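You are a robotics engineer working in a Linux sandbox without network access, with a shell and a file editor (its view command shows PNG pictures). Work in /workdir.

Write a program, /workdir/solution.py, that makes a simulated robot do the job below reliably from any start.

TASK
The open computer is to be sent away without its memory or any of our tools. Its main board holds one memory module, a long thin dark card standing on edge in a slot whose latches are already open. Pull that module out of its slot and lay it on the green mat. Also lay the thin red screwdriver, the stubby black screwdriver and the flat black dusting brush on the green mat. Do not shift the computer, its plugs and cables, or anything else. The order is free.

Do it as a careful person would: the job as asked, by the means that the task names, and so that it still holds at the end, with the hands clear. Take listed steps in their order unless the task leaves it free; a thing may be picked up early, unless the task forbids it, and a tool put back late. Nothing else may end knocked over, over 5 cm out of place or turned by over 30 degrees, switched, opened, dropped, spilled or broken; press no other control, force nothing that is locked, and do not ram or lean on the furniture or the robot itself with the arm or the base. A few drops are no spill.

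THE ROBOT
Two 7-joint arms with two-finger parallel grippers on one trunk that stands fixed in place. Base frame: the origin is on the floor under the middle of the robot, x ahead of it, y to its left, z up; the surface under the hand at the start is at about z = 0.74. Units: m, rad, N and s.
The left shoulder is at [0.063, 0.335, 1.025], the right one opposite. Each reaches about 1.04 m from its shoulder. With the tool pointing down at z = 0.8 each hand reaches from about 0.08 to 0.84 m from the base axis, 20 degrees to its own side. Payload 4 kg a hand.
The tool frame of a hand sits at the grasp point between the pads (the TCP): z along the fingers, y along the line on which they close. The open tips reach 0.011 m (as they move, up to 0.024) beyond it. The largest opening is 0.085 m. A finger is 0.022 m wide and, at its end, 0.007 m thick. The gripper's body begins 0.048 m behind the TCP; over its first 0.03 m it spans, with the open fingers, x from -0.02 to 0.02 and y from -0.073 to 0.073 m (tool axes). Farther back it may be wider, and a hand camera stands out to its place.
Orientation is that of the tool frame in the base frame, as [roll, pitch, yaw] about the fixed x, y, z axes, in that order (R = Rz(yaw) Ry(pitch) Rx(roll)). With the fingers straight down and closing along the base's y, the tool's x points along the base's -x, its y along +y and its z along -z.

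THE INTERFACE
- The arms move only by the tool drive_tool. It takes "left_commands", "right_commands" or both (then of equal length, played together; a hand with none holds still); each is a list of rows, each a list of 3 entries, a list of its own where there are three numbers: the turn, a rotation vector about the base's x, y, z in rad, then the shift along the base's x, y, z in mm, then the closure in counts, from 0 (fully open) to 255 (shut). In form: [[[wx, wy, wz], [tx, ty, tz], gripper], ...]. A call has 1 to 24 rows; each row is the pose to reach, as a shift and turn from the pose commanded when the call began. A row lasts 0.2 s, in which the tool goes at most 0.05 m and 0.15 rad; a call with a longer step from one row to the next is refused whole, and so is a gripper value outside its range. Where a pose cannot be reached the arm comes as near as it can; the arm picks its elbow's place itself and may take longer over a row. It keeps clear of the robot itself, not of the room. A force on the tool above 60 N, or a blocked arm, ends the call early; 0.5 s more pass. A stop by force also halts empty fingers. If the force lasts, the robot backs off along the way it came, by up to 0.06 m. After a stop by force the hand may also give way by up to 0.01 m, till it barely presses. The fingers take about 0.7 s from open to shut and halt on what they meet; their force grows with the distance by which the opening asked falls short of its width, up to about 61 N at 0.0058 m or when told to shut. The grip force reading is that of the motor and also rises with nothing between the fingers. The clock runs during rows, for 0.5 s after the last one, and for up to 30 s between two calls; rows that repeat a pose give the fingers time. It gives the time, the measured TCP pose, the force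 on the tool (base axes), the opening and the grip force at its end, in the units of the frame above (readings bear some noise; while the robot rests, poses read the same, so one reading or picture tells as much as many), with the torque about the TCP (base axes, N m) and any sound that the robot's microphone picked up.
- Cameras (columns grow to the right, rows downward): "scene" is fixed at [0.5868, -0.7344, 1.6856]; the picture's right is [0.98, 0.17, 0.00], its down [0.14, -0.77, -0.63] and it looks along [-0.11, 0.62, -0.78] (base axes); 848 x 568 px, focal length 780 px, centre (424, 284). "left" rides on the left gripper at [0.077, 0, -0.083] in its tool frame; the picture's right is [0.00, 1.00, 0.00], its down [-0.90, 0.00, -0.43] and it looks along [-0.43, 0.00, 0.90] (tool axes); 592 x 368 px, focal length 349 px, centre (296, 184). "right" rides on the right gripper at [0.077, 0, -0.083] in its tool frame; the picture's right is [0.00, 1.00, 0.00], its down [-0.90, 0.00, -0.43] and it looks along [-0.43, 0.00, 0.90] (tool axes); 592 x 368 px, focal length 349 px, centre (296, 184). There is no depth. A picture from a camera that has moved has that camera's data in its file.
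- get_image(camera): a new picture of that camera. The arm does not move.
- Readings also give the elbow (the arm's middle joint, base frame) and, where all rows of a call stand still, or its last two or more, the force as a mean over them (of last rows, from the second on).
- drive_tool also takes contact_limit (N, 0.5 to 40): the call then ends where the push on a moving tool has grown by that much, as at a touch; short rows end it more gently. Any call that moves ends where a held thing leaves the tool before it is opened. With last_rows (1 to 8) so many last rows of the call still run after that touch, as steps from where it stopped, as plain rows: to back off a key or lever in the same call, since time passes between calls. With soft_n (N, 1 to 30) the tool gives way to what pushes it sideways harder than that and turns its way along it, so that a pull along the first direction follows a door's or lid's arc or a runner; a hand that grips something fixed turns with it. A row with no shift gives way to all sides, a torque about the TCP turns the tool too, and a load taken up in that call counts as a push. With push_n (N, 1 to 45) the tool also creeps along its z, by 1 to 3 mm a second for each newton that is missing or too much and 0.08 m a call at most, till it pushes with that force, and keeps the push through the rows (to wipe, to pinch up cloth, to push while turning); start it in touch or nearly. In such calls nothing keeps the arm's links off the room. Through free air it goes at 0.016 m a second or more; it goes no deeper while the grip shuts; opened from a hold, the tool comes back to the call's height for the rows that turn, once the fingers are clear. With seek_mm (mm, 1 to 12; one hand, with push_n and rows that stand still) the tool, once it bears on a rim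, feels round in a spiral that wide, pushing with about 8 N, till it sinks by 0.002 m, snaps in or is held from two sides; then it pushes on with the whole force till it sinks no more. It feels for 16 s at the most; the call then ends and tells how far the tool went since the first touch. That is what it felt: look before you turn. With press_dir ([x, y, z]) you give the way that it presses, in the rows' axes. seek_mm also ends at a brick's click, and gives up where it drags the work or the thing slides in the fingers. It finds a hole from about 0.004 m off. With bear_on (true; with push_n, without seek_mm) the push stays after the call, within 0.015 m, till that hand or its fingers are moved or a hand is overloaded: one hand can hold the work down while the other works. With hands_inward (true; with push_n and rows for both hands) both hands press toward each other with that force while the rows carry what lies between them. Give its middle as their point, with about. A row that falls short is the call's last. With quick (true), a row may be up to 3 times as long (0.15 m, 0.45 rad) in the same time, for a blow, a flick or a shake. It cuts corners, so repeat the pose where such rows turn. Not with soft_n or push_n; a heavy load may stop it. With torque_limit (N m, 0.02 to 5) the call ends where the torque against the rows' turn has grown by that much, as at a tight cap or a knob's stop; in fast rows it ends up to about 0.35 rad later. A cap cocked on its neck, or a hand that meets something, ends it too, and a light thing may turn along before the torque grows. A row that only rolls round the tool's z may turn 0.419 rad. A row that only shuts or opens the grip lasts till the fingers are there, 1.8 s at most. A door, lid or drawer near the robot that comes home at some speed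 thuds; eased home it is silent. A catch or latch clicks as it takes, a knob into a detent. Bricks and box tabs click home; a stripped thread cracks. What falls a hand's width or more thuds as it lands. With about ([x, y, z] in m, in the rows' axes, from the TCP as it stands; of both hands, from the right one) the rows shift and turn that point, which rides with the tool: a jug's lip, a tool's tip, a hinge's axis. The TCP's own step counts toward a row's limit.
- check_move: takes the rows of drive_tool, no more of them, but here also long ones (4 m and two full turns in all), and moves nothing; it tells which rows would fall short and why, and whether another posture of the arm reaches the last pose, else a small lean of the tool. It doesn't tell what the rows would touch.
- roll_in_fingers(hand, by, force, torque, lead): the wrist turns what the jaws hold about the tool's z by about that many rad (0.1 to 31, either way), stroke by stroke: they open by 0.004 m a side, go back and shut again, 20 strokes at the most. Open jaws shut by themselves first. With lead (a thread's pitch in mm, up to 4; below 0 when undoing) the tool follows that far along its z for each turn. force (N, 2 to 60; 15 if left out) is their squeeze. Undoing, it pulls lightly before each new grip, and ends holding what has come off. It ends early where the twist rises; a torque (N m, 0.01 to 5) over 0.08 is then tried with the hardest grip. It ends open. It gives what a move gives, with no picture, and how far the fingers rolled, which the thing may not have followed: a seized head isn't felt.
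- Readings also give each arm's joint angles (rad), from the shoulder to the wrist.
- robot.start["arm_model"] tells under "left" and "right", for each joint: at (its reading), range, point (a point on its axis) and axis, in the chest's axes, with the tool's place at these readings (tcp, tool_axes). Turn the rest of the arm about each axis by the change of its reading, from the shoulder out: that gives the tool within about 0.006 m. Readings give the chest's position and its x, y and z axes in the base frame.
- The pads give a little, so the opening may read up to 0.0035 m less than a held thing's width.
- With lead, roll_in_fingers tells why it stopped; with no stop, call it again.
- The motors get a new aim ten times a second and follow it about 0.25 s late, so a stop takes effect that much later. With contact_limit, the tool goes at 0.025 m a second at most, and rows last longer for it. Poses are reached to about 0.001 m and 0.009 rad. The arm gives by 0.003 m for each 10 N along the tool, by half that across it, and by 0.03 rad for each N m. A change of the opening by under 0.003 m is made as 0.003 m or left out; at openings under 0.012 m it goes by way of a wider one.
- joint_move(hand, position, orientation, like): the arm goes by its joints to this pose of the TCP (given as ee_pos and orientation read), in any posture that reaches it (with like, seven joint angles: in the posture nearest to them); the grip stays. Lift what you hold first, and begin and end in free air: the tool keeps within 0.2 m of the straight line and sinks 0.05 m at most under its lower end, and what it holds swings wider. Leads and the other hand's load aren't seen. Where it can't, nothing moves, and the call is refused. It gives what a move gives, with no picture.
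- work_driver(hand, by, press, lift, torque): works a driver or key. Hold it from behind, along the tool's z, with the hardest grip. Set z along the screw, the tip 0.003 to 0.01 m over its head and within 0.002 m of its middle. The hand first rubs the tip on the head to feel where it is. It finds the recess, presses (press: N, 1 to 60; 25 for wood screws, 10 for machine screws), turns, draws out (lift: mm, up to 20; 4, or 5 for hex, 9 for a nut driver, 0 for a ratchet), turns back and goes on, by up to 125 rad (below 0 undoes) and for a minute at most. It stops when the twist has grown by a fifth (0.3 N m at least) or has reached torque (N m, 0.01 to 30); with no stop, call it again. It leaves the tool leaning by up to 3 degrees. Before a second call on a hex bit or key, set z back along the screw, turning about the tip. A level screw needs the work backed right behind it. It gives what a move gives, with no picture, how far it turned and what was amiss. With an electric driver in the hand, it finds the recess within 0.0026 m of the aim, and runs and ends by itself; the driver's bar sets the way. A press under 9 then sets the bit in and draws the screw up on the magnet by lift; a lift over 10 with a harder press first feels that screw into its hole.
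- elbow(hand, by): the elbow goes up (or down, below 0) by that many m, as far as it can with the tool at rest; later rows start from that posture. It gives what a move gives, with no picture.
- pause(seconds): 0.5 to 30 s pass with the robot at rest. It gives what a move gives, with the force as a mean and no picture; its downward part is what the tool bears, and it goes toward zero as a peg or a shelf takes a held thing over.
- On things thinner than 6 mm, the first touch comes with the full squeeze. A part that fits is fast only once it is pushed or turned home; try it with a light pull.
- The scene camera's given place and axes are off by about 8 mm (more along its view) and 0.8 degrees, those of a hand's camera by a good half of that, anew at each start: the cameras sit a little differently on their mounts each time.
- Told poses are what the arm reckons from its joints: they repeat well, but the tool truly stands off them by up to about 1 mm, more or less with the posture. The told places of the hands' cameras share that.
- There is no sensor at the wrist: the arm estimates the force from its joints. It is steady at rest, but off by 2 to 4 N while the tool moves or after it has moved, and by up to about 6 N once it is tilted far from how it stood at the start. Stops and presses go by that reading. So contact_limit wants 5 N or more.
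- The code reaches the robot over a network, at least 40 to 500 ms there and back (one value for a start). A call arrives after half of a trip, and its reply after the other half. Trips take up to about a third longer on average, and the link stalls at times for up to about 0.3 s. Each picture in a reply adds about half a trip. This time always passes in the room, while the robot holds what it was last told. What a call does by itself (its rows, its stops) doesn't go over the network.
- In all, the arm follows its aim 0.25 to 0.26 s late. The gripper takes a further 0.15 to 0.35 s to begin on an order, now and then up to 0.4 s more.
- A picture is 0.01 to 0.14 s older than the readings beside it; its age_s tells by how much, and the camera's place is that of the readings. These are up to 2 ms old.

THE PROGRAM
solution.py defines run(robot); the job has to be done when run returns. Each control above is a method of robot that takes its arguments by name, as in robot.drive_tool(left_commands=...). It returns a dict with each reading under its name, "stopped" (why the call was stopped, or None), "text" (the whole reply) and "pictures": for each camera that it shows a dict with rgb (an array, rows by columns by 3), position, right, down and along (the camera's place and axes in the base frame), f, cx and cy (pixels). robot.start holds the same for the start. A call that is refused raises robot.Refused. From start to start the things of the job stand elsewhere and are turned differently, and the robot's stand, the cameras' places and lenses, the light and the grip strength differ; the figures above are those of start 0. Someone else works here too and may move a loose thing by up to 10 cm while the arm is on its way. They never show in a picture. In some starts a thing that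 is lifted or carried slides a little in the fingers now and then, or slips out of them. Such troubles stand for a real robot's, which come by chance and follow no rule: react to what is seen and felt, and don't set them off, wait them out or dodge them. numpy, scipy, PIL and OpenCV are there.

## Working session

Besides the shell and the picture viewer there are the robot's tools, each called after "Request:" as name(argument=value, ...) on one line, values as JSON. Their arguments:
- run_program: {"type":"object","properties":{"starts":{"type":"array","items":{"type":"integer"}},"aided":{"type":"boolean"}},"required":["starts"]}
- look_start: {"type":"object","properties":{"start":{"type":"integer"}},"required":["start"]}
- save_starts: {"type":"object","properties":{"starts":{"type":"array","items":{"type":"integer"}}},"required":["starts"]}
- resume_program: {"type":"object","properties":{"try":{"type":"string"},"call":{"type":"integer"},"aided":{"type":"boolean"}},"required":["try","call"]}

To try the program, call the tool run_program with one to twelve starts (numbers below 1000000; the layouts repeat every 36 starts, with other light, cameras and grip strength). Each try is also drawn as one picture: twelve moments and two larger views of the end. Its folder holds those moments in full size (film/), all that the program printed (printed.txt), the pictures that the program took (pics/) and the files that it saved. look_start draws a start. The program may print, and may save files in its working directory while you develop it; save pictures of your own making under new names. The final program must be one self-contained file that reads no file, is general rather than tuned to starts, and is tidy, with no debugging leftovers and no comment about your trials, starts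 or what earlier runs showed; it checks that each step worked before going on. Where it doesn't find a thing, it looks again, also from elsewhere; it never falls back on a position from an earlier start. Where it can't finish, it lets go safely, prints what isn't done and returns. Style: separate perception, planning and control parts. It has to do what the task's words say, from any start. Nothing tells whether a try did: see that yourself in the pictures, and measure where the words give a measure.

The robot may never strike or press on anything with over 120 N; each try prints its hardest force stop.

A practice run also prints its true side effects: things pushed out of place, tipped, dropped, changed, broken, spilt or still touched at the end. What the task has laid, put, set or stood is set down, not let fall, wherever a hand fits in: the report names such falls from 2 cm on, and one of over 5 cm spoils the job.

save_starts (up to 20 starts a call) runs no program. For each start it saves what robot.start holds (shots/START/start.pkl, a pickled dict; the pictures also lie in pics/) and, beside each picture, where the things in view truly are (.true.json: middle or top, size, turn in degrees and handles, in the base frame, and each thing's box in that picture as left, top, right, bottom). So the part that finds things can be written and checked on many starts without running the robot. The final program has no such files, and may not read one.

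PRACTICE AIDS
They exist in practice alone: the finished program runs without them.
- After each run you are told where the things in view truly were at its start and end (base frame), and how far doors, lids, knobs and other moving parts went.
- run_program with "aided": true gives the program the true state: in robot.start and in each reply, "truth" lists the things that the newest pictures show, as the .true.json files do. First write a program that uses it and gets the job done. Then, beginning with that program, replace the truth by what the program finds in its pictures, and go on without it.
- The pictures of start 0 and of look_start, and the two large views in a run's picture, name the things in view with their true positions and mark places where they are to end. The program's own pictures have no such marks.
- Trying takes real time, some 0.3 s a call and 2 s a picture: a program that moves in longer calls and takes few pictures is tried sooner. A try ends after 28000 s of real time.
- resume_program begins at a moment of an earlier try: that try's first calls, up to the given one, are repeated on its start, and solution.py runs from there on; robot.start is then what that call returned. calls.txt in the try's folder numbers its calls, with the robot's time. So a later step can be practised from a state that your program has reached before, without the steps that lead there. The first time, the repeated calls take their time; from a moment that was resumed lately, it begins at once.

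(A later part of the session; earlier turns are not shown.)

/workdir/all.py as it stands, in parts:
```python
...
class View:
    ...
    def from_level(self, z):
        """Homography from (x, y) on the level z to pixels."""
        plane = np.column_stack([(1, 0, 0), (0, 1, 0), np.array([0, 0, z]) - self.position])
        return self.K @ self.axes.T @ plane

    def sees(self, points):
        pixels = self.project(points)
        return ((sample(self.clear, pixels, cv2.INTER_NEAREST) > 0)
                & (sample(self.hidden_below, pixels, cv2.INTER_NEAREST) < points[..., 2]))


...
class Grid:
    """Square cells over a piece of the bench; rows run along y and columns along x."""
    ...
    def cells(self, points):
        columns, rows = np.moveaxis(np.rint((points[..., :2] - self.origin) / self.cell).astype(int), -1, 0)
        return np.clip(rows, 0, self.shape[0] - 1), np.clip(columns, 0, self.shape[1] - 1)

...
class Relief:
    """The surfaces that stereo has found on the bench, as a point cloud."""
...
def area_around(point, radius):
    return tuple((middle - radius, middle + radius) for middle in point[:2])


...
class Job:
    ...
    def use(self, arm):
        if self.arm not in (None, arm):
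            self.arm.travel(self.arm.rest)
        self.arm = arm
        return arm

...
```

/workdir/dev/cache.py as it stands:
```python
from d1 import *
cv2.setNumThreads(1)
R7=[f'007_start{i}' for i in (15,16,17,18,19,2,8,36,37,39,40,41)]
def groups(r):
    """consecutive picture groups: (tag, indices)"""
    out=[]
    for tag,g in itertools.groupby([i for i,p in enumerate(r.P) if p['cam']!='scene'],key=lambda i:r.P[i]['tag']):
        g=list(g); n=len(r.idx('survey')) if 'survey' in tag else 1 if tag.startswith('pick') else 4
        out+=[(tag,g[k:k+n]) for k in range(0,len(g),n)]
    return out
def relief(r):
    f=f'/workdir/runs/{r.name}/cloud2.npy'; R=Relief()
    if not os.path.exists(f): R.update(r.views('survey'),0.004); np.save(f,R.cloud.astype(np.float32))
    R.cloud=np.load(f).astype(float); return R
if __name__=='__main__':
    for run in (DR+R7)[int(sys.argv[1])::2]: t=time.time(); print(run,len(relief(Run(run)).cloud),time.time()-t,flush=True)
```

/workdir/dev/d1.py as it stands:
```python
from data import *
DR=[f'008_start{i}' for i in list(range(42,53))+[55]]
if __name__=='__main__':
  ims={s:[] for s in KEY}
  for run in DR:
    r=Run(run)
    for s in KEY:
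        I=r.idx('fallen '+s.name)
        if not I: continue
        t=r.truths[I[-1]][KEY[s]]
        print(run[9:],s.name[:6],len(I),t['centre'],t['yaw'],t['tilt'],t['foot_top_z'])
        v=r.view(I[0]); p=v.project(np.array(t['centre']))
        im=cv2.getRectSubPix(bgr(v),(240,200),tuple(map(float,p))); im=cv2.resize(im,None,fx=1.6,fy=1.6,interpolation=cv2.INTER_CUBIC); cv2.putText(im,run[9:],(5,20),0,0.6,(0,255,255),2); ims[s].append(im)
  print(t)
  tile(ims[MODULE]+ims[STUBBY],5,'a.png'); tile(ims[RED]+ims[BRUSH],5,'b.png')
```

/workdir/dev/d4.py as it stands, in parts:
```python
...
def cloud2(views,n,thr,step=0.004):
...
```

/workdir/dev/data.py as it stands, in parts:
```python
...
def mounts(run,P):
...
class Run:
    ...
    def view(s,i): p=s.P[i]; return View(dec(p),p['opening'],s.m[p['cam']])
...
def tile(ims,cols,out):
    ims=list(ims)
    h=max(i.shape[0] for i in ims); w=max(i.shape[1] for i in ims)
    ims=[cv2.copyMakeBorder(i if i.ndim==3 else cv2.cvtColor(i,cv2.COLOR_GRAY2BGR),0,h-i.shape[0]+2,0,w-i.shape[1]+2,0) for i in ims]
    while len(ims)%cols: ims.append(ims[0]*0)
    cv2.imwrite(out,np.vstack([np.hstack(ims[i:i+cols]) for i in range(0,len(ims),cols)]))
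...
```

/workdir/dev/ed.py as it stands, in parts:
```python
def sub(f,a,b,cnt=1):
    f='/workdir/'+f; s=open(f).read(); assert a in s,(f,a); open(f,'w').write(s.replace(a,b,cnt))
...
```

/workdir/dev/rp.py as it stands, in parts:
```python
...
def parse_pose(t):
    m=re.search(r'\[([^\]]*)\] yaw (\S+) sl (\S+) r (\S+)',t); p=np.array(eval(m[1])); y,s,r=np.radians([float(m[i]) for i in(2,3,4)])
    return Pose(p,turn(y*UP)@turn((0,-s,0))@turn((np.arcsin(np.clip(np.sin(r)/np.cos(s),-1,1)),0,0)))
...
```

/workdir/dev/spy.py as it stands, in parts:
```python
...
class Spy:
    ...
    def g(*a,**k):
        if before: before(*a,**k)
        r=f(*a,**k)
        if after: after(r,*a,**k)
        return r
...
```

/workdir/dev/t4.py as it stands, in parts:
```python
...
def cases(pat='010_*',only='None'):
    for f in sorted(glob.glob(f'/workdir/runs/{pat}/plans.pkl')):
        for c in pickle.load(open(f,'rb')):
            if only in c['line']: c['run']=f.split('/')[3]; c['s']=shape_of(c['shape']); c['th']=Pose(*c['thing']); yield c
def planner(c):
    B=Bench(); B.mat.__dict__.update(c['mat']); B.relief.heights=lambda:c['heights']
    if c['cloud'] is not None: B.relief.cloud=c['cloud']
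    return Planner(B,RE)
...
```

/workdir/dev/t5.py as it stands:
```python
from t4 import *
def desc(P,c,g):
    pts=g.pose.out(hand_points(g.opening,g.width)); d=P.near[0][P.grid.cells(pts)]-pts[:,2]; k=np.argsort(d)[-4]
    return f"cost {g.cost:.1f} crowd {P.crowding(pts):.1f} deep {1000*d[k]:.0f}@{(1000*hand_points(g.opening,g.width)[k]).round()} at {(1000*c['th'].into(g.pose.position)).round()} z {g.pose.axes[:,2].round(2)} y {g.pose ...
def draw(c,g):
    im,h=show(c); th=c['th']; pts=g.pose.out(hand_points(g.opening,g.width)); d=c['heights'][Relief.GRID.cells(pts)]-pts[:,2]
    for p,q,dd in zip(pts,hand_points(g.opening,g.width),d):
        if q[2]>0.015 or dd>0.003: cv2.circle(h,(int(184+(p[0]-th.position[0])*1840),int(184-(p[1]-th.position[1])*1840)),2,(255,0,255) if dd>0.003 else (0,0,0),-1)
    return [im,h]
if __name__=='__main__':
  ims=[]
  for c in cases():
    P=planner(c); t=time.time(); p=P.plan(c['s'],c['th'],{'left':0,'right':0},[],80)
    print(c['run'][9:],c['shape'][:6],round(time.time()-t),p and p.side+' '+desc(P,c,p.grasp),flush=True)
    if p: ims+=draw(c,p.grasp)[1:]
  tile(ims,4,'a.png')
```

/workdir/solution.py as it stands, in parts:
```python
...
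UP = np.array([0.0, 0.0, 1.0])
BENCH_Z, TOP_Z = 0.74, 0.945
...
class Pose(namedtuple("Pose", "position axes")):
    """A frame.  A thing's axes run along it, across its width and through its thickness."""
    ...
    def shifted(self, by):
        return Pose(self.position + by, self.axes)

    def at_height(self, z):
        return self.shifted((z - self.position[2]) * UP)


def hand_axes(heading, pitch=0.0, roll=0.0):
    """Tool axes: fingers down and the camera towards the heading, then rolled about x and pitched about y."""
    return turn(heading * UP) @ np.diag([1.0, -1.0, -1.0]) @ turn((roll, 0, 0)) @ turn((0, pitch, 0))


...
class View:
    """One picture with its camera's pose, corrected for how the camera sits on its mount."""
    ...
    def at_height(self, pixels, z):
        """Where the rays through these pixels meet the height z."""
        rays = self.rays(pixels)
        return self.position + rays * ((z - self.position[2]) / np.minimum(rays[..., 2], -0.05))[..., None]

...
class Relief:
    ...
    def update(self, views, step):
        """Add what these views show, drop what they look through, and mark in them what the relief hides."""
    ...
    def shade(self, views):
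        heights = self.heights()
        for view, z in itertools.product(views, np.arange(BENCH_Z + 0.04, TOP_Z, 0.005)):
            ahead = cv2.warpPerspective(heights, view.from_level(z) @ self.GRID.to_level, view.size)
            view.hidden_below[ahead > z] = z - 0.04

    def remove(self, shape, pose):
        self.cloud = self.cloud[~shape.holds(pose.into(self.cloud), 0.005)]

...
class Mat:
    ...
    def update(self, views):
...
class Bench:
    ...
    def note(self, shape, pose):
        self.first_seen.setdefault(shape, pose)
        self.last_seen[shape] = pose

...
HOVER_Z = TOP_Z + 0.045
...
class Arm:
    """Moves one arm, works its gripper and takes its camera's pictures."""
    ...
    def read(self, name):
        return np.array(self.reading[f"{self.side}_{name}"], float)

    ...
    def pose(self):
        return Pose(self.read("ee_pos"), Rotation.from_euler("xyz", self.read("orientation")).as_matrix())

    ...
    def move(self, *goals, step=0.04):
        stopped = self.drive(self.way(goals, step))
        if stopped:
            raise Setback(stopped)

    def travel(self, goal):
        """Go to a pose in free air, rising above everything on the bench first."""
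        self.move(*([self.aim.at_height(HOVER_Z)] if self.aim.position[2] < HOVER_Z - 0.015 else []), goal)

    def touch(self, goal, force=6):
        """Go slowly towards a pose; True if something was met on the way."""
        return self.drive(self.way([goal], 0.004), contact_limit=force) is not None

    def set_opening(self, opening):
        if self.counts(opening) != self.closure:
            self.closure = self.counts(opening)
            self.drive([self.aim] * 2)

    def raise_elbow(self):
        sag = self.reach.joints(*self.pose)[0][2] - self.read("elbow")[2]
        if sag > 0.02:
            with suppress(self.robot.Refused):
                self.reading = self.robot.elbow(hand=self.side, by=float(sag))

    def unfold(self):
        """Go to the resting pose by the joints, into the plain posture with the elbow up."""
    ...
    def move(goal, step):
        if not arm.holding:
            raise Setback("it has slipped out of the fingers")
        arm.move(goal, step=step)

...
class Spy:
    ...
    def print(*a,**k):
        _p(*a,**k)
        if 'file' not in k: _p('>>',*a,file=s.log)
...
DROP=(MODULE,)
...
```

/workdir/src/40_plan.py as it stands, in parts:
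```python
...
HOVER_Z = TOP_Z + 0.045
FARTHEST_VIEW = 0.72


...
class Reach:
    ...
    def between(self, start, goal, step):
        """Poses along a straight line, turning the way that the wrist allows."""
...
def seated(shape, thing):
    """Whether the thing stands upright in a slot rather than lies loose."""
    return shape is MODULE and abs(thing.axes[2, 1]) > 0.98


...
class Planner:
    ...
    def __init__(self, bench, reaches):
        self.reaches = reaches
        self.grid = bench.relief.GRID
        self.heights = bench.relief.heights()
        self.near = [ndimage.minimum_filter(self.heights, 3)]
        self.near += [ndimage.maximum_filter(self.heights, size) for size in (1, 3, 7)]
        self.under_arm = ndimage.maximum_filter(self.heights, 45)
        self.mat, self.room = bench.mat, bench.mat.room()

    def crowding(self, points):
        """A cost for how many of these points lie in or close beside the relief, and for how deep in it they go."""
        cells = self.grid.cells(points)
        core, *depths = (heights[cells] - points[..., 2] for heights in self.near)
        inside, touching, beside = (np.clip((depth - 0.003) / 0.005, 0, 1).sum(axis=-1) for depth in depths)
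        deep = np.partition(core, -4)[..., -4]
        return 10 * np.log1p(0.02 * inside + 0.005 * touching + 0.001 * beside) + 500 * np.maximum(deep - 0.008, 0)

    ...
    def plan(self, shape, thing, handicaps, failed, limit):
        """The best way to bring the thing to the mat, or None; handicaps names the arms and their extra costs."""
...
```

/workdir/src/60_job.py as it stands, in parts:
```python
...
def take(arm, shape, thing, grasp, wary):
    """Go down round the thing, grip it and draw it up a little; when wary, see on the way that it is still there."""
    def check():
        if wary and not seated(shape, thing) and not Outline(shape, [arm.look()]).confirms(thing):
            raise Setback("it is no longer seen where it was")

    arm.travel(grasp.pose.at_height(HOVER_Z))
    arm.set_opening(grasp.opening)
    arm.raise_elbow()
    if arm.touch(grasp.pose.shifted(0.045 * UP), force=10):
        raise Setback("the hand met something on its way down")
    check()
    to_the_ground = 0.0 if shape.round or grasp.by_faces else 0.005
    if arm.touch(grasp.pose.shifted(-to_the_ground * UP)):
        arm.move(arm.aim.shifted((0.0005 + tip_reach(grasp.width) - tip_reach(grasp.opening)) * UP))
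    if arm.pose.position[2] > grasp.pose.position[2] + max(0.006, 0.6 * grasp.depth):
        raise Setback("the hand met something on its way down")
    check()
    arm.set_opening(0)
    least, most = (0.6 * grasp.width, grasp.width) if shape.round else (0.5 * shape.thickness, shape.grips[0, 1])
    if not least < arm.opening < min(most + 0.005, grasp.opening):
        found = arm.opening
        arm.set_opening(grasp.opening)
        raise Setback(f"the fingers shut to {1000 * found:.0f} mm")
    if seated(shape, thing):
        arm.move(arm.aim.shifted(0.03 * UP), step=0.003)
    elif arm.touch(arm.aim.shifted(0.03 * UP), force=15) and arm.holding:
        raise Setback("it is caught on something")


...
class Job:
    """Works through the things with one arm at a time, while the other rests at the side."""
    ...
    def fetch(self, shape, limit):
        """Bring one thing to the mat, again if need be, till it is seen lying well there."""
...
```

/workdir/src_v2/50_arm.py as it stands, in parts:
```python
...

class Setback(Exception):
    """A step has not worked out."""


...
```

```bash
cd /workdir/dev && cat > v8.py <<'E'
# crops of the fallen thing in the last close look of each run
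from cache import *
s=eval(sys.argv[1]); ims=[]
for run in sys.argv[2:]:
    r=Run(run); I=r.idx('close '+s.name); c=np.array(r.truths[-1][KEY[s]]['centre'])
    I=[i for i in I if r.view(i).sees(c)]; v=r.view(I[-2]); g=Grid(area_around(c,0.085),0.0004)
    im=cv2.warpPerspective(bgr(v),v.from_level(c[2])@g.to_level,g.size,flags=cv2.INTER_CUBIC|cv2.WARP_INVERSE_MAP)[::-1].copy(); cv2.putText(im,run[9:],(5,20),0,0.6,(0,255,255),2); ims.append(im)
tile(ims,3,'a.png')
E
python v8.py MODULE 011_start{85,108,86,88,89,90,91,110,109}
```

```text
(no output)
```

View /workdir/dev/a.png

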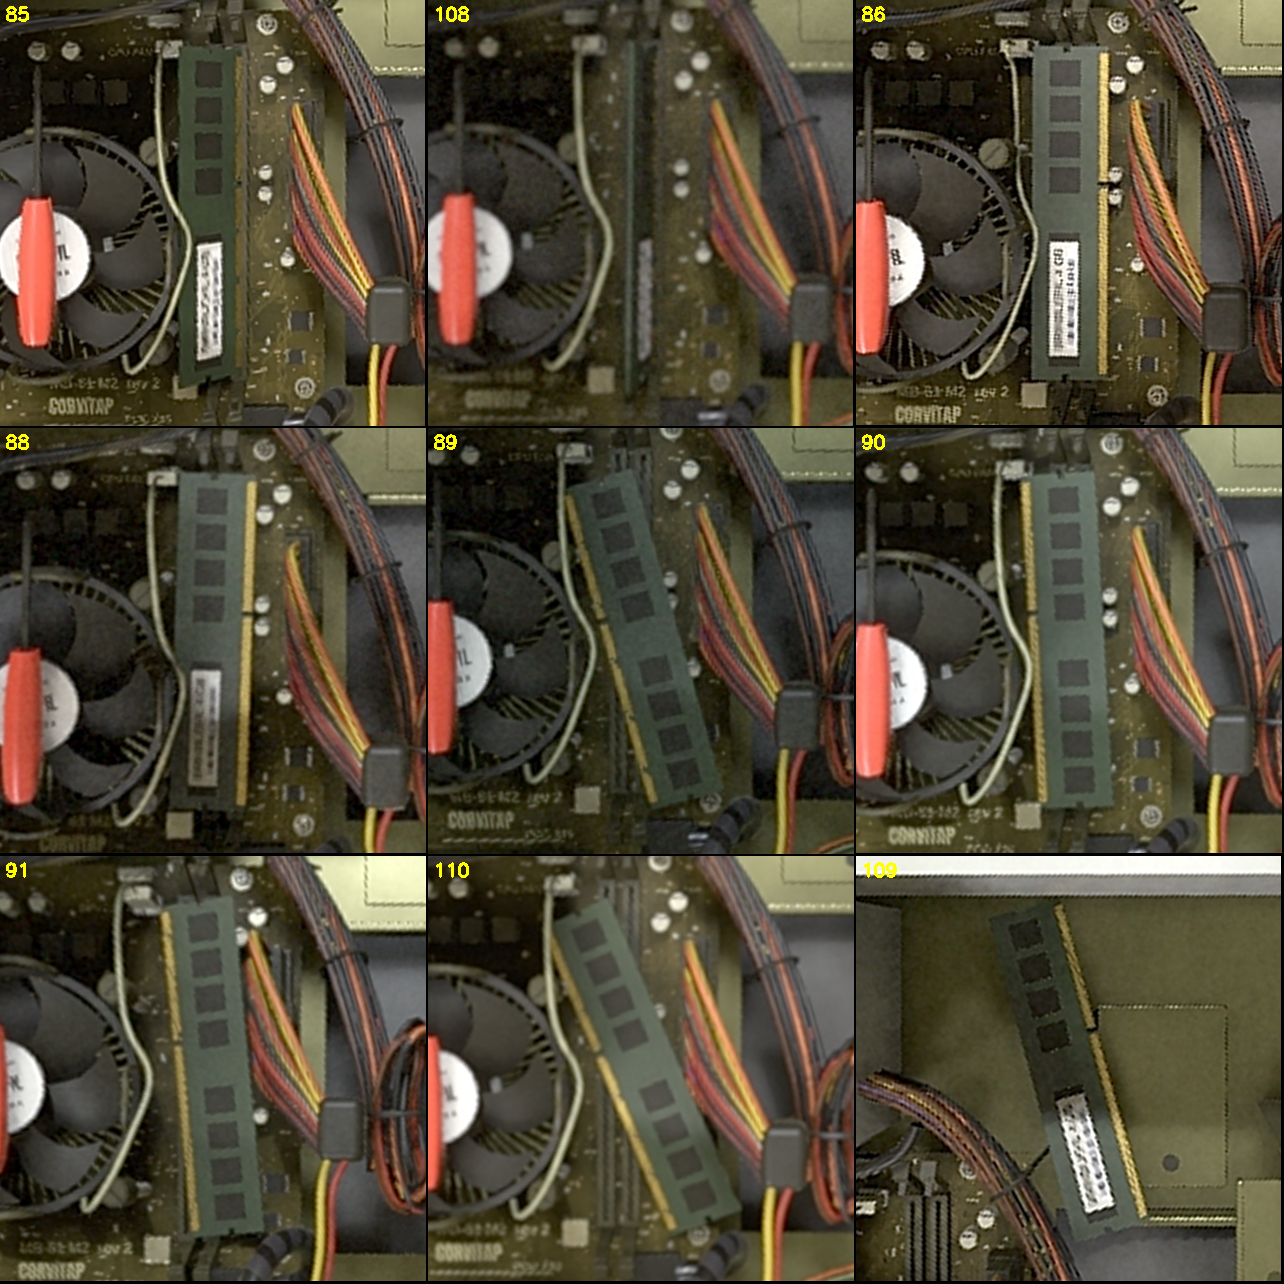

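```bash
cd /workdir/dev && cat > v9.py <<'E'
from cache import *
def plans(run):
    out=[]; f=open(f'/workdir/runs/{run}/plans.pk','rb')
    while True:
        try: out.append(pickle.load(f))
        except EOFError: return out
if __name__=='__main__':
  import matplotlib; matplotlib.use('Agg'); import matplotlib.pyplot as plt
  H=plans('011_start91')[-1]['heights']; g=Relief.GRID
  plt.figure(figsize=(11,11)); plt.imshow(H,origin='lower',extent=(0.119+0.05,0.119+0.05+H.shape[1]*.002,-0.661-0.05,-0.661-0.05+H.shape[0]*.002),cmap='turbo',vmin=0.75,vmax=0.85); plt.xlim(0.43,0.62); plt.ylim(-0.39,-0.15); plt.colorbar(); plt.tight_layout(); plt.savefig('a.png',dpi=90)
E
python v9.py || python - <<'E'
from v9 import *
H=plans('011_start91')[-1]['heights']; g=Relief.GRID
(r0,r1),(c0,c1)=g.cells(np.array([[0.43-.05,-0.39+.05],[0.62-.05,-0.15+.05]]))
S=H[r0:r1+1,c0:c1+1][::-1]; im=cv2.resize(cv2.applyColorMap(np.clip((S-0.75)/0.1*255,0,255).astype(np.uint8),cv2.COLORMAP_TURBO),None,fx=9,fy=9,interpolation=0)
for i in range(0,S.shape[0],5):
  for j in range(0,S.shape[1],5):
    t=str(430+2*j) if i==0 else str(-150-2*i) if j==0 else str(int(round(S[i,j]*1000))%1000)
    cv2.putText(im,t,(max(9*j-8,0),9*i+9),0,0.36,(255,255,255) if i*j==0 else (0,0,0),1)
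cv2.imwrite('a.png',im)
E
```

```text
Traceback (most recent call last):
  File "/workdir/dev/v9.py", line 8, in <module>
    import matplotlib; matplotlib.use('Agg'); import matplotlib.pyplot as plt
    ^^^^^^^^^^^^^^^^^
ModuleNotFoundError: No module named 'matplotlib'
```

View /workdir/dev/a.png

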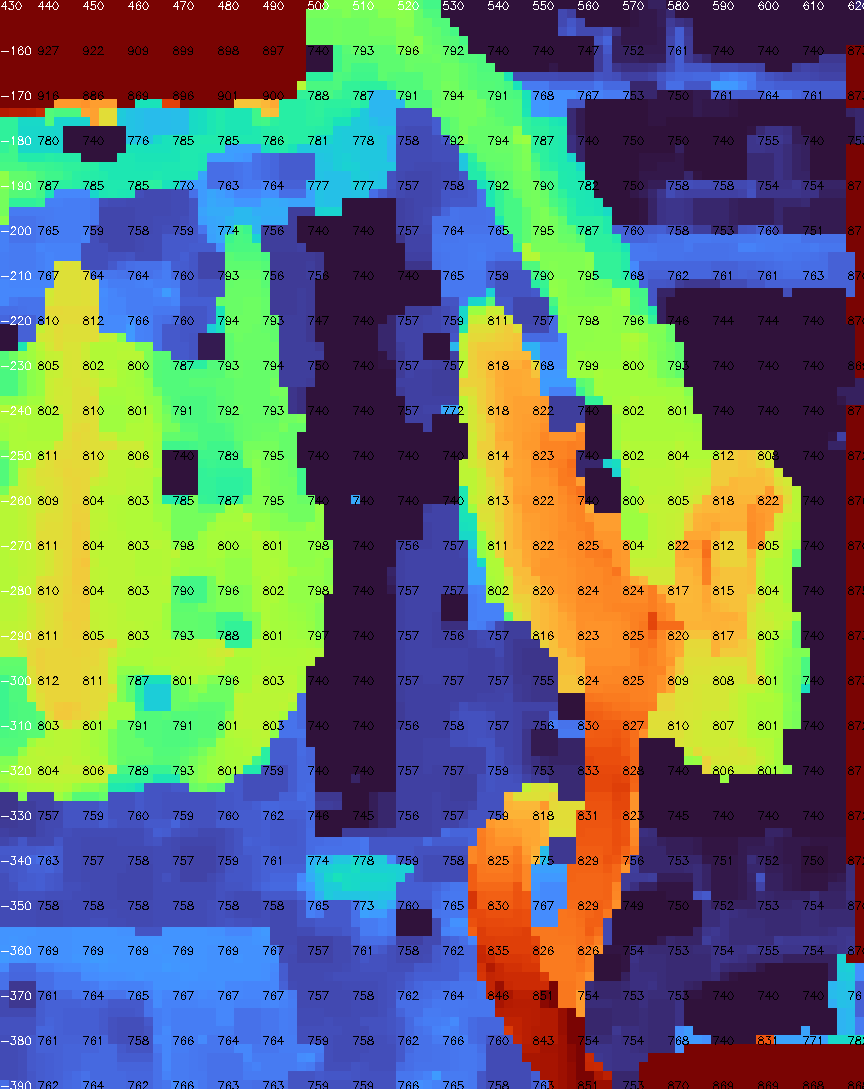

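```bash
cd /workdir && cat > dev/probe.py <<'E'

def run(robot):
    L,R=Arm(robot,'left'),Arm(robot,'right'); L.unfold(); R.unfold(); R.set_opening(0)
    for name,x,y,top,pitch in [('fanlead',0.485,-0.215,0.794,-15),('atx',0.545,-0.25,0.822,0),('sata',0.543,-0.345,0.83,0),('disk',0.565,-0.325,0.832,0),('bundle',0.552,-0.205,0.796,-10),('knot',0.565,-0.29,0.826,0)]:
        ax=hand_axes(-np.pi/2,np.radians(pitch))
        at=lambda z: Pose(np.array([x,y,z])-ax[:,2]*0.024,ax)
        R.travel(at(0).at_height(HOVER_Z)); R.raise_elbow(); out=[]
        for f in (6,6,8):
            hit=R.touch(at(0.77),f); out.append((hit,round(float(R.pose.out(np.array([0,0,0.024]))[2]),4),R.read('ft_force').tolist()))
            if not hit: break
        print(name,top,ax[:,2].round(2),out)
        R.move(R.aim.at_height(HOVER_Z),step=0.01)
E
cat src/*.py dev/probe.py > solution.py
```

```text
(no output)
```

Request:
run_program(starts=[108], aided=true)

```text
start 108: the program ran to its end; ended at 123 s after 37 calls; force stops 0; side effects: none; picture: runs/012_start108/film.png
truly, at the start (base frame, m): four gigabyte memory module middle [0.511, -0.264, 0.773], turned 0.0 degrees; green antistatic mat top [0.71, 0.17, 0.742], turned 0.0 degrees; small red screwdriver middle [0.445, -0.258, 0.807], turned 0.0 degrees; dusting brush middle [0.686, -0.318, 0.909], turned 68.0 degrees; stubby screwdriver middle [0.385, -0.129, 0.911], turned -105.0 degrees; wrist strap clip middle [0.332, -0.385, 0.86], turned -180.0 degrees; yellow disk power wires middle [0.557, -0.358, 0.821]; wrapped sata cable middle [0.554, -0.374, 0.816]; power supply fan middle [0.425, -0.152, 0.822], turned to -0.0 degrees (shut 0.0, open 360.0); data plug at the disk middle [0.571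, -0.409, 0.826], turned -176.0 degrees; red disk power wires middle [0.56, -0.358, 0.816]; cooler fan middle [0.445, -0.275, 0.794], turned to -0.0 degrees (shut 0.0, open 360.0); lower rear twist pin of the cooler middle [0.408, -0.312, 0.785], turned to 0.0 degrees (shut 0.0, open 90.0); lower front twist pin of the cooler middle [0.482, -0.312, 0.785], turned to 0.0 degrees (shut 0.0, open 90.0); fan lead middle [0.486, -0.258, 0.793]; red and black power wires middle [0.545, -0.276, 0.803]
truly, at the end (base frame, m): four gigabyte memory module middle [0.511, -0.263, 0.773], turned 0.0 degrees; green antistatic mat top [0.71, 0.17, 0.742], turned 0.0 degrees; small red screwdriver middle [0.445, -0.257, 0.807], turned 0.0 degrees; dusting brush middle [0.686, -0.318, 0.909], turned 68.0 degrees; stubby screwdriver middle [0.385, -0.129, 0.911], turned -105.0 degrees; red power wires middle [0.544, -0.263, 0.806]; red and black power wires middle [0.545, -0.27, 0.804]; red and black power wires middle [0.545, -0.276, 0.803]; grey and black power wires middle [0.544, -0.257, 0.806]; yellow and red power wires middle [0.545, -0.25, 0.806]; yellow and orange power wires middle [0.546, -0.242, 0.807]; orange power wires middle [0.545, -0.279, 0.801]; yellow disk power wires middle [0.561, -0.354, 0.811]; black and brown power wires middle [0.545, -0.252, 0.804]; yellow and black power wires middle [0.546, -0.245, 0.805]; red disk power wires middle [0.562, -0.355, 0.807]
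truly, parts that move: power supply fan turns from 0 (shut) to 360 (open) degrees: -0 at the start, -0 to -0 on the way, 0 at the end; cooler fan turns from 0 (shut) to 360 (open) degrees: -0 at the start, -0 to -0 on the way, -0 at the end; lower rear twist pin of the cooler turns from 0 (shut) to 90 (open) degrees: 0 at the start, 0 to 0 on the way, 0 at the end; lower front twist pin of the cooler turns from 0 (shut) to 90 (open) degrees: 0 at the start, 0 to 0 on the way, 0 at the end; upper front twist pin of the cooler turns from 0 (shut) to 90 (open) degrees: -0 at the start, -0 to -0 on the way, 0 at the end; upper latch of the inner memory slot turns from 0 (shut) to 28 (open) degrees: 28 at the start, 28 to 28 on the way, 28 at the end; upper latch of the outer memory slot turns from 0 (shut) to 28 (open) degrees: 28 at the start, 28 to 28 on the way, 28 at the end; lower latch of the outer memory slot turns from 0 (shut) to 28 (open) degrees: 28 at the start, 28 to 28 on the way, 28 at the end
fanlead 0.794 [-0.    0.26 -0.97] [(False, 0.7707, [-0.2, -0.6, 0.5])]
atx 0.822 [ 0.  0. -1.] [(True, 0.8128, [-0.6, 1.2, 2.9]), (True, 0.8115, [0.4, 1.2, 4.1]), (True, 0.8083, [-0.2, 0.2, 2.7])]
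sata 0.83 [ 0.  0. -1.] [(False, 0.7722, [0.2, -2.5, 6.9])]
disk 0.832 [ 0.  0. -1.] [(True, 0.8151, [-1.8, -1.5, -0.5]), (True, 0.8138, [-1.6, -0.9, -0.3]), (True, 0.8131, [-2.1, -0.8, 0.4])]
bundle 0.796 [-0.    0.17 -0.98] [(True, 0.796, [-1.7, 0.0, 2.8]), (True, 0.7961, [-1.9, 0.0, 2.1]), (True, 0.796, [-2.5, 0.5, 2.0])]
knot 0.826 [ 0.  0. -1.] [(True, 0.8248, [0.0, 0.2, -0.1]), (True, 0.8248, [-0.9, 0.2, -0.5]), (True, 0.8248, [-1.1, 0.1, 0.3])]
```

```bash
cd /workdir/dev && cat > p.py <<'E'
from ed import *
f='src/40_plan.py'
between(f,'        self.near = [ndimage.minimum','        self.under_arm','''        without_wires = np.where(self.heights > WIRES_Z, self.heights, ndimage.grey_opening(self.heights, 9))
        self.layers = [ndimage.minimum_filter(without_wires, 3), without_wires]
        self.layers += [ndimage.maximum_filter(self.heights, size) for size in (3, 7)]
''')
sub(f,'for heights in self.near)','for heights in self.layers)')
sub(f,'FARTHEST_VIEW = 0.72','FARTHEST_VIEW = 0.72\nWIRES_Z = BENCH_Z + 0.11  # narrow ridges below this height are taken for wires, which bend aside')
sub('dev/spy.py','P.near','P.layers'); sub('dev/t5.py','P.near','P.layers')
f='src/60_job.py'
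sub(f,'''    if arm.touch(grasp.pose.shifted(-to_the_ground * UP)):''','''    past_wires = GENTLE if seated(shape, thing) else float(np.clip(2 * grasp.cost, GENTLE, FIRM))
    if arm.touch(grasp.pose.shifted(-to_the_ground * UP), force=past_wires):''')
f='src/50_arm.py'
sub(f,'force=6','force=GENTLE')
sub(f,'class Setback','GENTLE, FIRM = 6, 25\n\n\nclass Setback')
sub('dev/t4.py','''    for f in sorted(glob.glob(f'/workdir/runs/{pat}/plans.pkl')):
        for c in pickle.load(open(f,'rb')):''','''    from v9 import plans
    for f in sorted(glob.glob(f'/workdir/runs/{pat}/plans.pk*')):
        for c in pickle.load(open(f,'rb')) if f[-1]=='l' else plans(f.split('/')[3])[-1:]:''')
E
python p.py; cat > t6.py <<'E'
from t5 import *
ims=[]
for c in list(cases(sys.argv[2],only='plan'))[int(sys.argv[1])::2]:
    P=planner(c); F=[]
    for k in range(2):
        p=P.plan(c['s'],c['th'],{'left':0,'right':0},F,80)
        print(c['run'][9:],p and p.side[0]+' '+desc(P,c,p.grasp),flush=True)
        if not p or seated(c['s'],c['th']): break
        F.append(p.grasp)
E
./par t6.py '011*'
cat > resume.py <<'E'

# ---- development: go on from a moment of an earlier try
import json,sys
def _run(robot):
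    name,sh,hint=json.load(open('/workdir/dev/cases.json'))[str(round(robot.start['left_joint angles'][0]*0+CASE(robot)))]
    sh=globals()[sh]; P=[p for p in pickle.load(open(f'/workdir/runs/{name}/pics.pkl','rb')) if p['tag']=='survey']; m=pickle.load(open(f'/workdir/runs/{name}/mounts.pkl','rb'))
    SPY.pics+=P; pickle.dump(m,open('mounts.pkl','wb'))
    V=[View(dict(p,rgb=cv2.imdecode(p['rgb'],1)),p['opening'],m[p['cam']]) for p in P]
    j=Job(robot); b=j.bench; b.relief.cloud=np.load(f'/workdir/runs/{name}/cloud2.npy'); b.relief.shade(V); b.mat.update(V); b.first_views=V
    for s,a in j.arms.items(): a.mount=m[s]
    j.arm=max(j.arms.values(),key=lambda a:norm(a.pose.position-a.rest.position))
    first=Pose(*map(np.array,hint[0])); b.note(sh,first); b.relief.remove(sh,first); b.last_seen[sh]=Pose(np.array(hint[1]),first.axes)
    print(name,'TEST DROP'); j.ATTEMPTS=8
    try: j.fetch(sh,60); print('OK')
    except Setback as e: print(e)
def CASE(robot):
    T=[int(k) for k in json.load(open('/workdir/dev/cases.json'))]; return min(T,key=lambda t:abs(t-10*robot.start['time']))
E
cat > mkres.py <<'E'
# prepare resume cases: mkres.py k SHAPE run...
from rp import *
import json
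s=eval(sys.argv[2]); out={}
for run in sys.argv[3:][int(sys.argv[1])::2]:
    r=Run(run); relief(r); first=None; on=False; t=None
    for l in open(f'/workdir/runs/{run}/log.txt'):
        if l.startswith('located '+s.name) and not first: first=parse_pose(l)
        if first and ('TEST DROP' in l or l.startswith('>>') and 'left the tool' in l): on=True
        if on and re.match(r'  \d',l): t=float(l.split()[0])
        if on and l.startswith('  pic'): i=int(l.split()[1]); break
    call=min(((abs(float(l.split()[1])-t),int(l.split()[0])) for l in open(f'/workdir/runs/{run}/calls.txt') if l[0].isdigit()))[1]
    out[round(10*t)]=(run,sys.argv[2],[[first.position.tolist(),first.axes.tolist()],r.truths[min(i+7,len(r.P)-1)][KEY[s]]['centre']]); print(run,call,t)
json.dump(out,open(f'cases{sys.argv[1]}.json','w'))
E
cat > mkres <<'E'
#!/bin/bash
cd /workdir/dev; ./par mkres.py "$@"; python -c "
import json; a=json.load(open('cases0.json')); a.update(json.load(open('cases1.json'))); json.dump(a,open('cases.json','w'))"
E
chmod +x mkres; sed -i 's|^ spy)| res) cat src/*.py dev/spy.py dev/resume.py > solution.py;;\n spy)|' mk; ./mkres MODULE 011_start{88,91,86,90}; ./mk res
```

```text
108 r cost 5.0 crowd 3.0 deep -10@[ 19.  41. -28.] at [-50.  24.   0.] z [ 0.  0. -1.] y [1. 0. 0.] op 0.01 w 0.003 F
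110 r cost 17.4 crowd 9.5 deep 4@[-11. -22.  23.] at [-48.   5.  20.] z [ 0.09  0.4  -0.91] y [0.89 0.39 0.26] op 0.034 w 0.030 
110 l cost 23.0 crowd 15.1 deep 16@[-18. -41. -15.] at [-44.   5.  20.] z [ 0.34 -0.15 -0.93] y [-0.89 -0.39 -0.26] op 0.034 w 0.030 
86 l cost 10.9 crowd 8.9 deep -6@[11. 24. 21.] at [-50.  -0.  22.] z [ 0.  0. -1.] y [-1.  0.  0.] op 0.048 w 0.030 
86 l cost 11.4 crowd 8.9 deep -2@[-18. -48. -17.] at [-48.  -0.  23.] z [ 0.    0.09 -1.  ] y [ 1. -0.  0.] op 0.048 w 0.030 
88 l cost 12.8 crowd 10.4 deep 9@[ -66.   22. -104.] at [-48.   0.  23.] z [ 0.    0.08 -1.  ] y [-1.    0.03  0.  ] op 0.048 w 0.030 
88 l cost 17.1 crowd 12.1 deep 5@[ 8. 26. 23.] at [-52.   5.  18.] z [-0.26 -0.08 -0.96] y [ 0.97 -0.03 -0.26] op 0.039 w 0.030 
90 l cost 11.1 crowd 9.0 deep 7@[ -49.   22. -104.] at [50. -0. 22.] z [ 0. -0. -1.] y [-1.   -0.06  0.  ] op 0.048 w 0.030 
90 r cost 12.3 crowd 9.8 deep 4@[ 106.    0. -100.] at [48. -0. 23.] z [-0.01  0.09 -1.  ] y [1.   0.06 0.  ] op 0.048 w 0.030 
109 l cost 24.2 crowd 17.5 deep 16@[11. 24. 23.] at [14. -6. 20.] z [ 0.16  0.33 -0.93] y [-0.92 -0.29 -0.26] op 0.034 w 0.030 
109 r cost 28.4 crowd 18.9 deep 27@[ 95.  22. -70.] at [-13.  -1.  21.] z [-0.09  0.38 -0.92] y [0.72 0.66 0.2 ] op 0.052 w 0.030 
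85 r cost 3.1 crowd 1.5 deep -7@[ 6. 12. 24.] at [40. 24. -0.] z [ 0.  0. -1.] y [-1. -0.  0.] op 0.01 w 0.003 F
87 r cost 3.8 crowd 2.2 deep -8@[ 19. -35. -22.] at [40. 24.  0.] z [ 0.  0. -1.] y [-1. -0.  0.] op 0.01 w 0.003 F
89 r cost 12.6 crowd 5.0 deep 2@[  8. -34.  20.] at [-42.   2.  21.] z [ 0.19  0.14 -0.97] y [0.73 0.64 0.24] op 0.053 w 0.030 
89 r cost 12.8 crowd 9.0 deep 3@[ 6. 31. 21.] at [-54.   3.  22.] z [ 0.2   0.24 -0.95] y [-0.93 -0.26 -0.26] op 0.048 w 0.030 
91 r cost 13.4 crowd 4.5 deep 2@[-11. -28.  21.] at [-56.   1.  22.] z [ 0.12  0.25 -0.96] y [0.83 0.5  0.23] op 0.052 w 0.030 
91 r cost 14.9 crowd 6.6 deep 3@[ 3. 33. 21.] at [-52.   3.  20.] z [ 0.21  0.1  -0.97] y [-0.83 -0.5  -0.23] op 0.052 w 0.030 
011_start88 73 211.2
011_start86 76 217.1
011_start91 76 201.5
011_start90 76 214.2
```

Request:
resume_program(try="011_start88", call=73, aided=true)

```text
start 88: the program ran to its end; ended at 335 s after 30 calls; force stops 0; side effects: none; picture: runs/013_start88/film.png
truly, at the start (base frame, m): four gigabyte memory module middle [0.461, -0.214, 0.773], turned 0.0 degrees; green antistatic mat top [0.66, 0.22, 0.742], turned 0.0 degrees; small red screwdriver middle [0.395, -0.208, 0.807], turned 0.0 degrees; dusting brush middle [0.611, -0.172, 0.907], turned 98.0 degrees; stubby screwdriver middle [0.402, -0.077, 0.911], turned 158.0 degrees; wrist strap clip middle [0.282, -0.335, 0.86], turned -180.0 degrees; cooler fan middle [0.395, -0.225, 0.794], turned to -0.0 degrees (shut 0.0, open 360.0); yellow disk power wires middle [0.507, -0.308, 0.821]; fan lead middle [0.436, -0.208, 0.793]; power supply fan middle [0.375, -0.102, 0.822], turned to -0.0 degrees (shut 0.0, open 360.0); red disk power wires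 middle [0.51, -0.308, 0.816]; yellow and red power wires middle [0.494, -0.199, 0.808]; yellow and orange power wires middle [0.495, -0.192, 0.81]; grey and black power wires middle [0.494, -0.206, 0.807]; wrapped sata cable middle [0.504, -0.324, 0.816]; red power wires middle [0.494, -0.213, 0.806]
truly, at the end (base frame, m): four gigabyte memory module middle [0.452, -0.211, 0.764], turned 180.0 degrees; green antistatic mat top [0.66, 0.22, 0.742], turned 0.0 degrees; small red screwdriver middle [0.395, -0.208, 0.807], turned 0.0 degrees; dusting brush middle [0.611, -0.172, 0.907], turned 99.0 degrees; stubby screwdriver middle [0.402, -0.077, 0.911], turned 158.0 degrees; cooler fan middle [0.395, -0.225, 0.794], turned to -0.0 degrees (shut 0.0, open 360.0); power supply fan middle [0.375, -0.102, 0.822], turned to 0.0 degrees (shut 0.0, open 360.0); yellow and red power wires middle [0.494, -0.199, 0.808]; yellow and orange power wires middle [0.497, -0.191, 0.81]; grey and black power wires middle [0.494, -0.206, 0.807]; yellow and black power wires middle [0.495, -0.195, 0.808]; fan lead middle [0.44, -0.209, 0.786]; upper front twist pin of the cooler middle [0.432, -0.188, 0.785], turned to 0.0 degrees (shut 0.0, open 90.0); black and brown power wires middle [0.494, -0.202, 0.806]; red power wires middle [0.494, -0.213, 0.806]; purple and black power wires middle [0.494, -0.209, 0.805]
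truly, parts that move: cooler fan turns from 0 (shut) to 360 (open) degrees: -0 at the start, -0 to -0 on the way, -0 at the end; power supply fan turns from 0 (shut) to 360 (open) degrees: -0 at the start, -0 to -0 on the way, 0 at the end; lower rear twist pin of the cooler turns from 0 (shut) to 90 (open) degrees: 0 at the start, 0 to 0 on the way, 0 at the end; power supply rocker switch turns from -11 (shut) to 11 (open) degrees: -11 at the start, -11 to -11 on the way, -11 at the end; lower front twist pin of the cooler turns from 0 (shut) to 90 (open) degrees: 0 at the start, 0 to 0 on the way, 0 at the end; upper rear twist pin of the cooler turns from 0 (shut) to 90 (open) degrees: 0 at the start, 0 to 0 on the way, 0 at the end; upper front twist pin of the cooler turns from 0 (shut) to 90 (open) degrees: -0 at the start, -0 to -0 on the way, 0 at the end; upper latch of the outer memory slot turns from 0 (shut) to 28 (open) degrees: 28 at the start, 28 to 28 on the way, 28 at the end
011_start88 TEST DROP
memory module: the hand met something on its way down
memory module: the hand met something on its way down
the arm fell short
```

Request:
resume_program(try="011_start91", call=76, aided=true)

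```text
start 91: the program ran to its end; ended at 774 s after 184 calls; force stops 0; side effects: memory latcha was changed; memory was dropped, not set down; four gigabyte memory module was let fall 11 cm into its place; picture: runs/014_start91/film.png
truly, at the start (base frame, m): four gigabyte memory module middle [0.461, -0.213, 0.773], turned 0.0 degrees; green antistatic mat top [0.66, 0.22, 0.742], turned 0.0 degrees; small red screwdriver middle [0.395, -0.208, 0.807], turned 0.0 degrees; dusting brush middle [0.636, -0.228, 0.909], turned -57.0 degrees; stubby screwdriver middle [0.403, -0.101, 0.911], turned 6.0 degrees; wrist strap clip middle [0.282, -0.335, 0.86], turned -180.0 degrees; yellow disk power wires middle [0.507, -0.308, 0.821]; power supply fan middle [0.375, -0.102, 0.822], turned to -0.0 degrees (shut 0.0, open 360.0); cooler fan middle [0.395, -0.225, 0.794], turned to -0.0 degrees (shut 0.0, open 360.0); yellow and orange power wires middle [0.495, -0.192, 0.81]; yellow and red power wires middle [0.494, -0.199, 0.808]; grey and black power wires middle [0.494, -0.206, 0.807]; red power wires middle [0.494, -0.213, 0.806]; yellow and black power wires middle [0.495, -0.195, 0.808]; black and brown power wires middle [0.494, -0.202, 0.806]; red and black power wires middle [0.495, -0.22, 0.804]
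truly, at the end (base frame, m): four gigabyte memory module middle [0.451, -0.216, 0.764], turned -9.0 degrees; green antistatic mat top [0.66, 0.22, 0.742], turned 0.0 degrees; small red screwdriver middle [0.395, -0.207, 0.807], turned 0.0 degrees; dusting brush middle [0.636, -0.227, 0.909], turned -57.0 degrees; stubby screwdriver middle [0.403, -0.101, 0.911], turned 6.0 degrees; power supply fan middle [0.375, -0.102, 0.822], turned to 0.0 degrees (shut 0.0, open 360.0); processor power lead middle [0.407, -0.137, 0.784]; upper rear twist pin of the cooler middle [0.358, -0.187, 0.785], turned to 0.0 degrees (shut 0.0, open 90.0); cooler fan middle [0.395, -0.225, 0.794], turned to 0.1 degrees (shut 0.0, open 360.0); fan lead middle [0.437, -0.208, 0.793]; upper front twist pin of the cooler middle [0.433, -0.187, 0.785], turned to -0.0 degrees (shut 0.0, open 90.0); yellow and red power wires middle [0.493, -0.2, 0.806]; yellow and orange power wires middle [0.494, -0.193, 0.804]; black and brown power wires middle [0.493, -0.204, 0.805]; grey and black power wires middle [0.493, -0.207, 0.807]; yellow and black power wires middle [0.493, -0.196, 0.802]
truly, parts that move: power supply fan turns from 0 (shut) to 360 (open) degrees: -0 at the start, -0 to -0 on the way, 0 at the end; cooler fan turns from 0 (shut) to 360 (open) degrees: -0 at the start, -0 to 0.1 on the way, 0.1 at the end; lower rear twist pin of the cooler turns from 0 (shut) to 90 (open) degrees: 0 at the start, 0 to 0 on the way, 0 at the end; power supply rocker switch turns from -11 (shut) to 11 (open) degrees: -11 at the start, -11 to -11 on the way, -11 at the end; lower front twist pin of the cooler turns from 0 (shut) to 90 (open) degrees: 0 at the start, 0 to 1.1 on the way, 0 at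 the end; upper rear twist pin of the cooler turns from 0 (shut) to 90 (open) degrees: 0 at the start, 0 to 0 on the way, 0 at the end; upper front twist pin of the cooler turns from 0 (shut) to 90 (open) degrees: -0 at the start, -0 to -0 on the way, -0 at the end; upper latch of the outer memory slot turns from 0 (shut) to 28 (open) degrees: 28 at the start, 28 to 28 on the way, 28 at the end
011_start91 TEST DROP
memory module: the hand met something on its way down
memory module: it is caught on something
memory module: the fingers shut to 40 mm
no way to bring it to the mat has been found
```

```bash
cd /workdir/dev; for r in $(ls ../runs | tail -2); do echo "## $r"; ./lb $r; done
```

```text
## 013_start88
>> 011_start88 TEST DROP
seen [0.4525, -0.2114, 0.7646] yaw -92 sl -0 r -1
  plan l 17.1 cost 17.6 crowd 12.4 deep 8@11,20,23 at -54,5,19 z0.784 Z -26,-16,-95 Y -97,3,26 op 39,30
seen [0.4523, -0.2113, 0.7646] yaw -92 sl -0 r -1
  plan l 15.0 cost 15.5 crowd 10.6 deep 6@8,26,23 at -52,5,19 z0.784 Z -26,-7,-96 Y 97,-3,-26 op 39,30
>> the arm fell short
## 014_start91
>> 011_start91 TEST DROP
seen [0.462, -0.2139, 0.7641] yaw 95 sl -0 r -3
  plan r 14.9 cost 14.3 crowd 5.3 deep 3@-6,-33,21 at -56,2,21 z0.785 Z 12,25,-96 Y 83,50,23 op 52,30
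TRUE [0.462, -0.214, 0.765] 10.0 84 [0.761, 0.769]
      r [0.6227, 0.1331, 0.7684] F [-1.7, -0.8, 1.2] op 0.0248 33.1 {'contact_limit': 6}
TRUE [0.456, -0.216, 0.765] -1.0 84 [0.761, 0.769]
seen [0.456, -0.2166, 0.7626] yaw 83 sl 1 r -3
  plan l 17.9 cost 18.3 crowd 14.6 deep 11@6,-26,23 at 54,-1,23 z0.787 Z -2,-15,-99 Y -99,13,0 op 39,30
      l [0.4736, -0.1735, 0.8073] F [1.6, 1.9, 3.0] op 0.0411 1.2 {'contact_limit': 25.0}
seen [0.4561, -0.2161, 0.7641] yaw 83 sl 0 r -1
  plan r 24.3 cost 23.8 crowd 15.6 deep 15@8,-25,19 at -59,-5,24 z0.788 Z -13,41,-90 Y 95,30,0 op 61,30
      r [0.45, -0.2815, 0.7942] F [-5.7, -3.4, 14.8] op 0.007 45.2 {'contact_limit': 15}
>> memory module: it is caught on something
      r [0.45, -0.2815, 0.7942] F [-2.5, -2.4, 3.0] op 0.007 43.9 {'contact_limit': 6}
TRUE [0.453, -0.215, 0.764] -2.0 90 [0.762, 0.766]
seen [0.4522, -0.2149, 0.7636] yaw 88 sl 0 r -1
  plan r 26.3 cost 25.8 crowd 18.8 deep 20@-8,28,19 at -54,-2,23 z0.787 Z -7,16,-98 Y -92,-39,0 op 61,30
>> memory module: the fingers shut to 40 mm
TRUE [0.451, -0.216, 0.764] -9.0 90 [0.762, 0.766]
>> no way to bring it to the mat has been found
```

```bash
cd /workdir/dev && ./ll 013_start88 150 | awk '/^-- pick/{on=1} /^-- close/{on=0} on'; ./ll 014_start91 150 | awk '/^-- pick/{on=1;n++} /^-- close/{on=0} on&&n==1'; cat ../runs/013_start88/calls.txt | tail -3
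```

```text
-- pick memory module
  250.8 drive l [0.4594, -0.1576, 0.9903] F [1.4, 0.5, -2.2] op 0.0851 0.1   
  252.6 drive l [0.4599, -0.1571, 0.9906] F [1.2, 0.1, -2.7] op 0.0396 0.0   
  258.9 drive l [0.4585, -0.158, 0.8952] F [0.6, 0.5, -1.1] op 0.0396 0.0 {'contact_limit': 10}  
  263.0 drive l [0.4586, -0.1572, 0.8287] F [1.9, 1.4, -1.1] op 0.0396 0.1 {'contact_limit': 10}  
confirms True 0.46
  266.9 drive l [0.4622, -0.1572, 0.7918] F [-2.2, 6.6, 17.9] op 0.0396 0.0 {'contact_limit': 25.0}  
>> memory module: the hand met something on its way down
-- pick memory module
  313.3 drive l [0.459, -0.1592, 0.9895] F [1.0, 0.1, -2.1] op 0.0851 0.1   
  315.3 drive l [0.4592, -0.159, 0.9896] F [1.0, -0.1, -2.1] op 0.0389 0.0   
  320.9 drive l [0.4589, -0.1603, 0.8955] F [0.9, 0.7, -0.6] op 0.0389 0.1 {'contact_limit': 10}  
  325.0 drive l [0.4591, -0.1595, 0.8284] F [-1.2, 0.6, -1.4] op 0.0389 0.0 {'contact_limit': 10}  
  328.4 drive l [0.4677, -0.16, 0.7921] F [7.6, 1.2, 15.7] op 0.0413 4.5 {'contact_limit': 25.0}  
  329.3 drive l [0.4677, -0.1601, 0.7922] F [7.2, 1.0, 13.4] op 0.0413 3.5   
>> memory module: the hand met something on its way down
-- pick memory module
  279.6 drive r [0.4643, -0.2692, 0.9904] F [-0.6, 0.7, -1.5] op 0.0851 0.2   
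  281.2 drive r [0.464, -0.2688, 0.9901] F [-0.8, 0.9, -1.8] op 0.0525 0.0   
  286.7 drive r [0.4645, -0.2689, 0.8944] F [-0.9, -1.1, 0.7] op 0.0522 0.0 {'contact_limit': 10}  
  290.5 drive r [0.4636, -0.2691, 0.8295] F [-1.4, -1.2, 0.8] op 0.0525 0.2 {'contact_limit': 10}  
confirms True 0.64
  294.7 drive r [0.4589, -0.2697, 0.7828] F [-9.1, -2.2, 8.4] op 0.0559 5.4 {'contact_limit': 25.0}  
    TRUTH four gigabyte memory module [0.462, -0.214, 0.765] 10.0 84 [0.761, 0.769]
confirms True 0.47
  301.0 drive r [0.4659, -0.2696, 0.7816] F [0.0, -2.1, 5.1] op 0.0248 33.4   {'heard': 'click'}
  303.3 drive r [0.4642, -0.2695, 0.8112] F [-1.3, -0.1, -1.5] op 0.0248 33.4 {'contact_limit': 15}  
-- carry
  306.3 drive r [0.4643, -0.2696, 1.0152] F [-0.5, 1.4, 0.5] op 0.0248 33.0   
  310.5 drive r [0.588, 0.1109, 1.0138] F [-2.3, -0.4, -1.3] op 0.0248 33.2   
  313.0 drive r [0.6223, 0.1338, 0.8073] F [-1.0, -2.3, -0.2] op 0.0248 33.4   
-- set down
  316.2 drive r [0.6227, 0.1331, 0.7684] F [-1.7, -0.8, 1.2] op 0.0248 33.1 {'contact_limit': 6} stopped in row 13 (right hand): the force on the tool
  317.7 drive r [0.6228, 0.1331, 0.7683] F [-1.4, -0.4, 0.1] op 0.0466 0.0   
  319.3 drive r [0.623, 0.1334, 0.8086] F [-1.9, -1.0, 0.5] op 0.0466 0.0   
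101 328.4 s drive_tool
102 329.3 s drive_tool
103 335.0 s drive_tool
```

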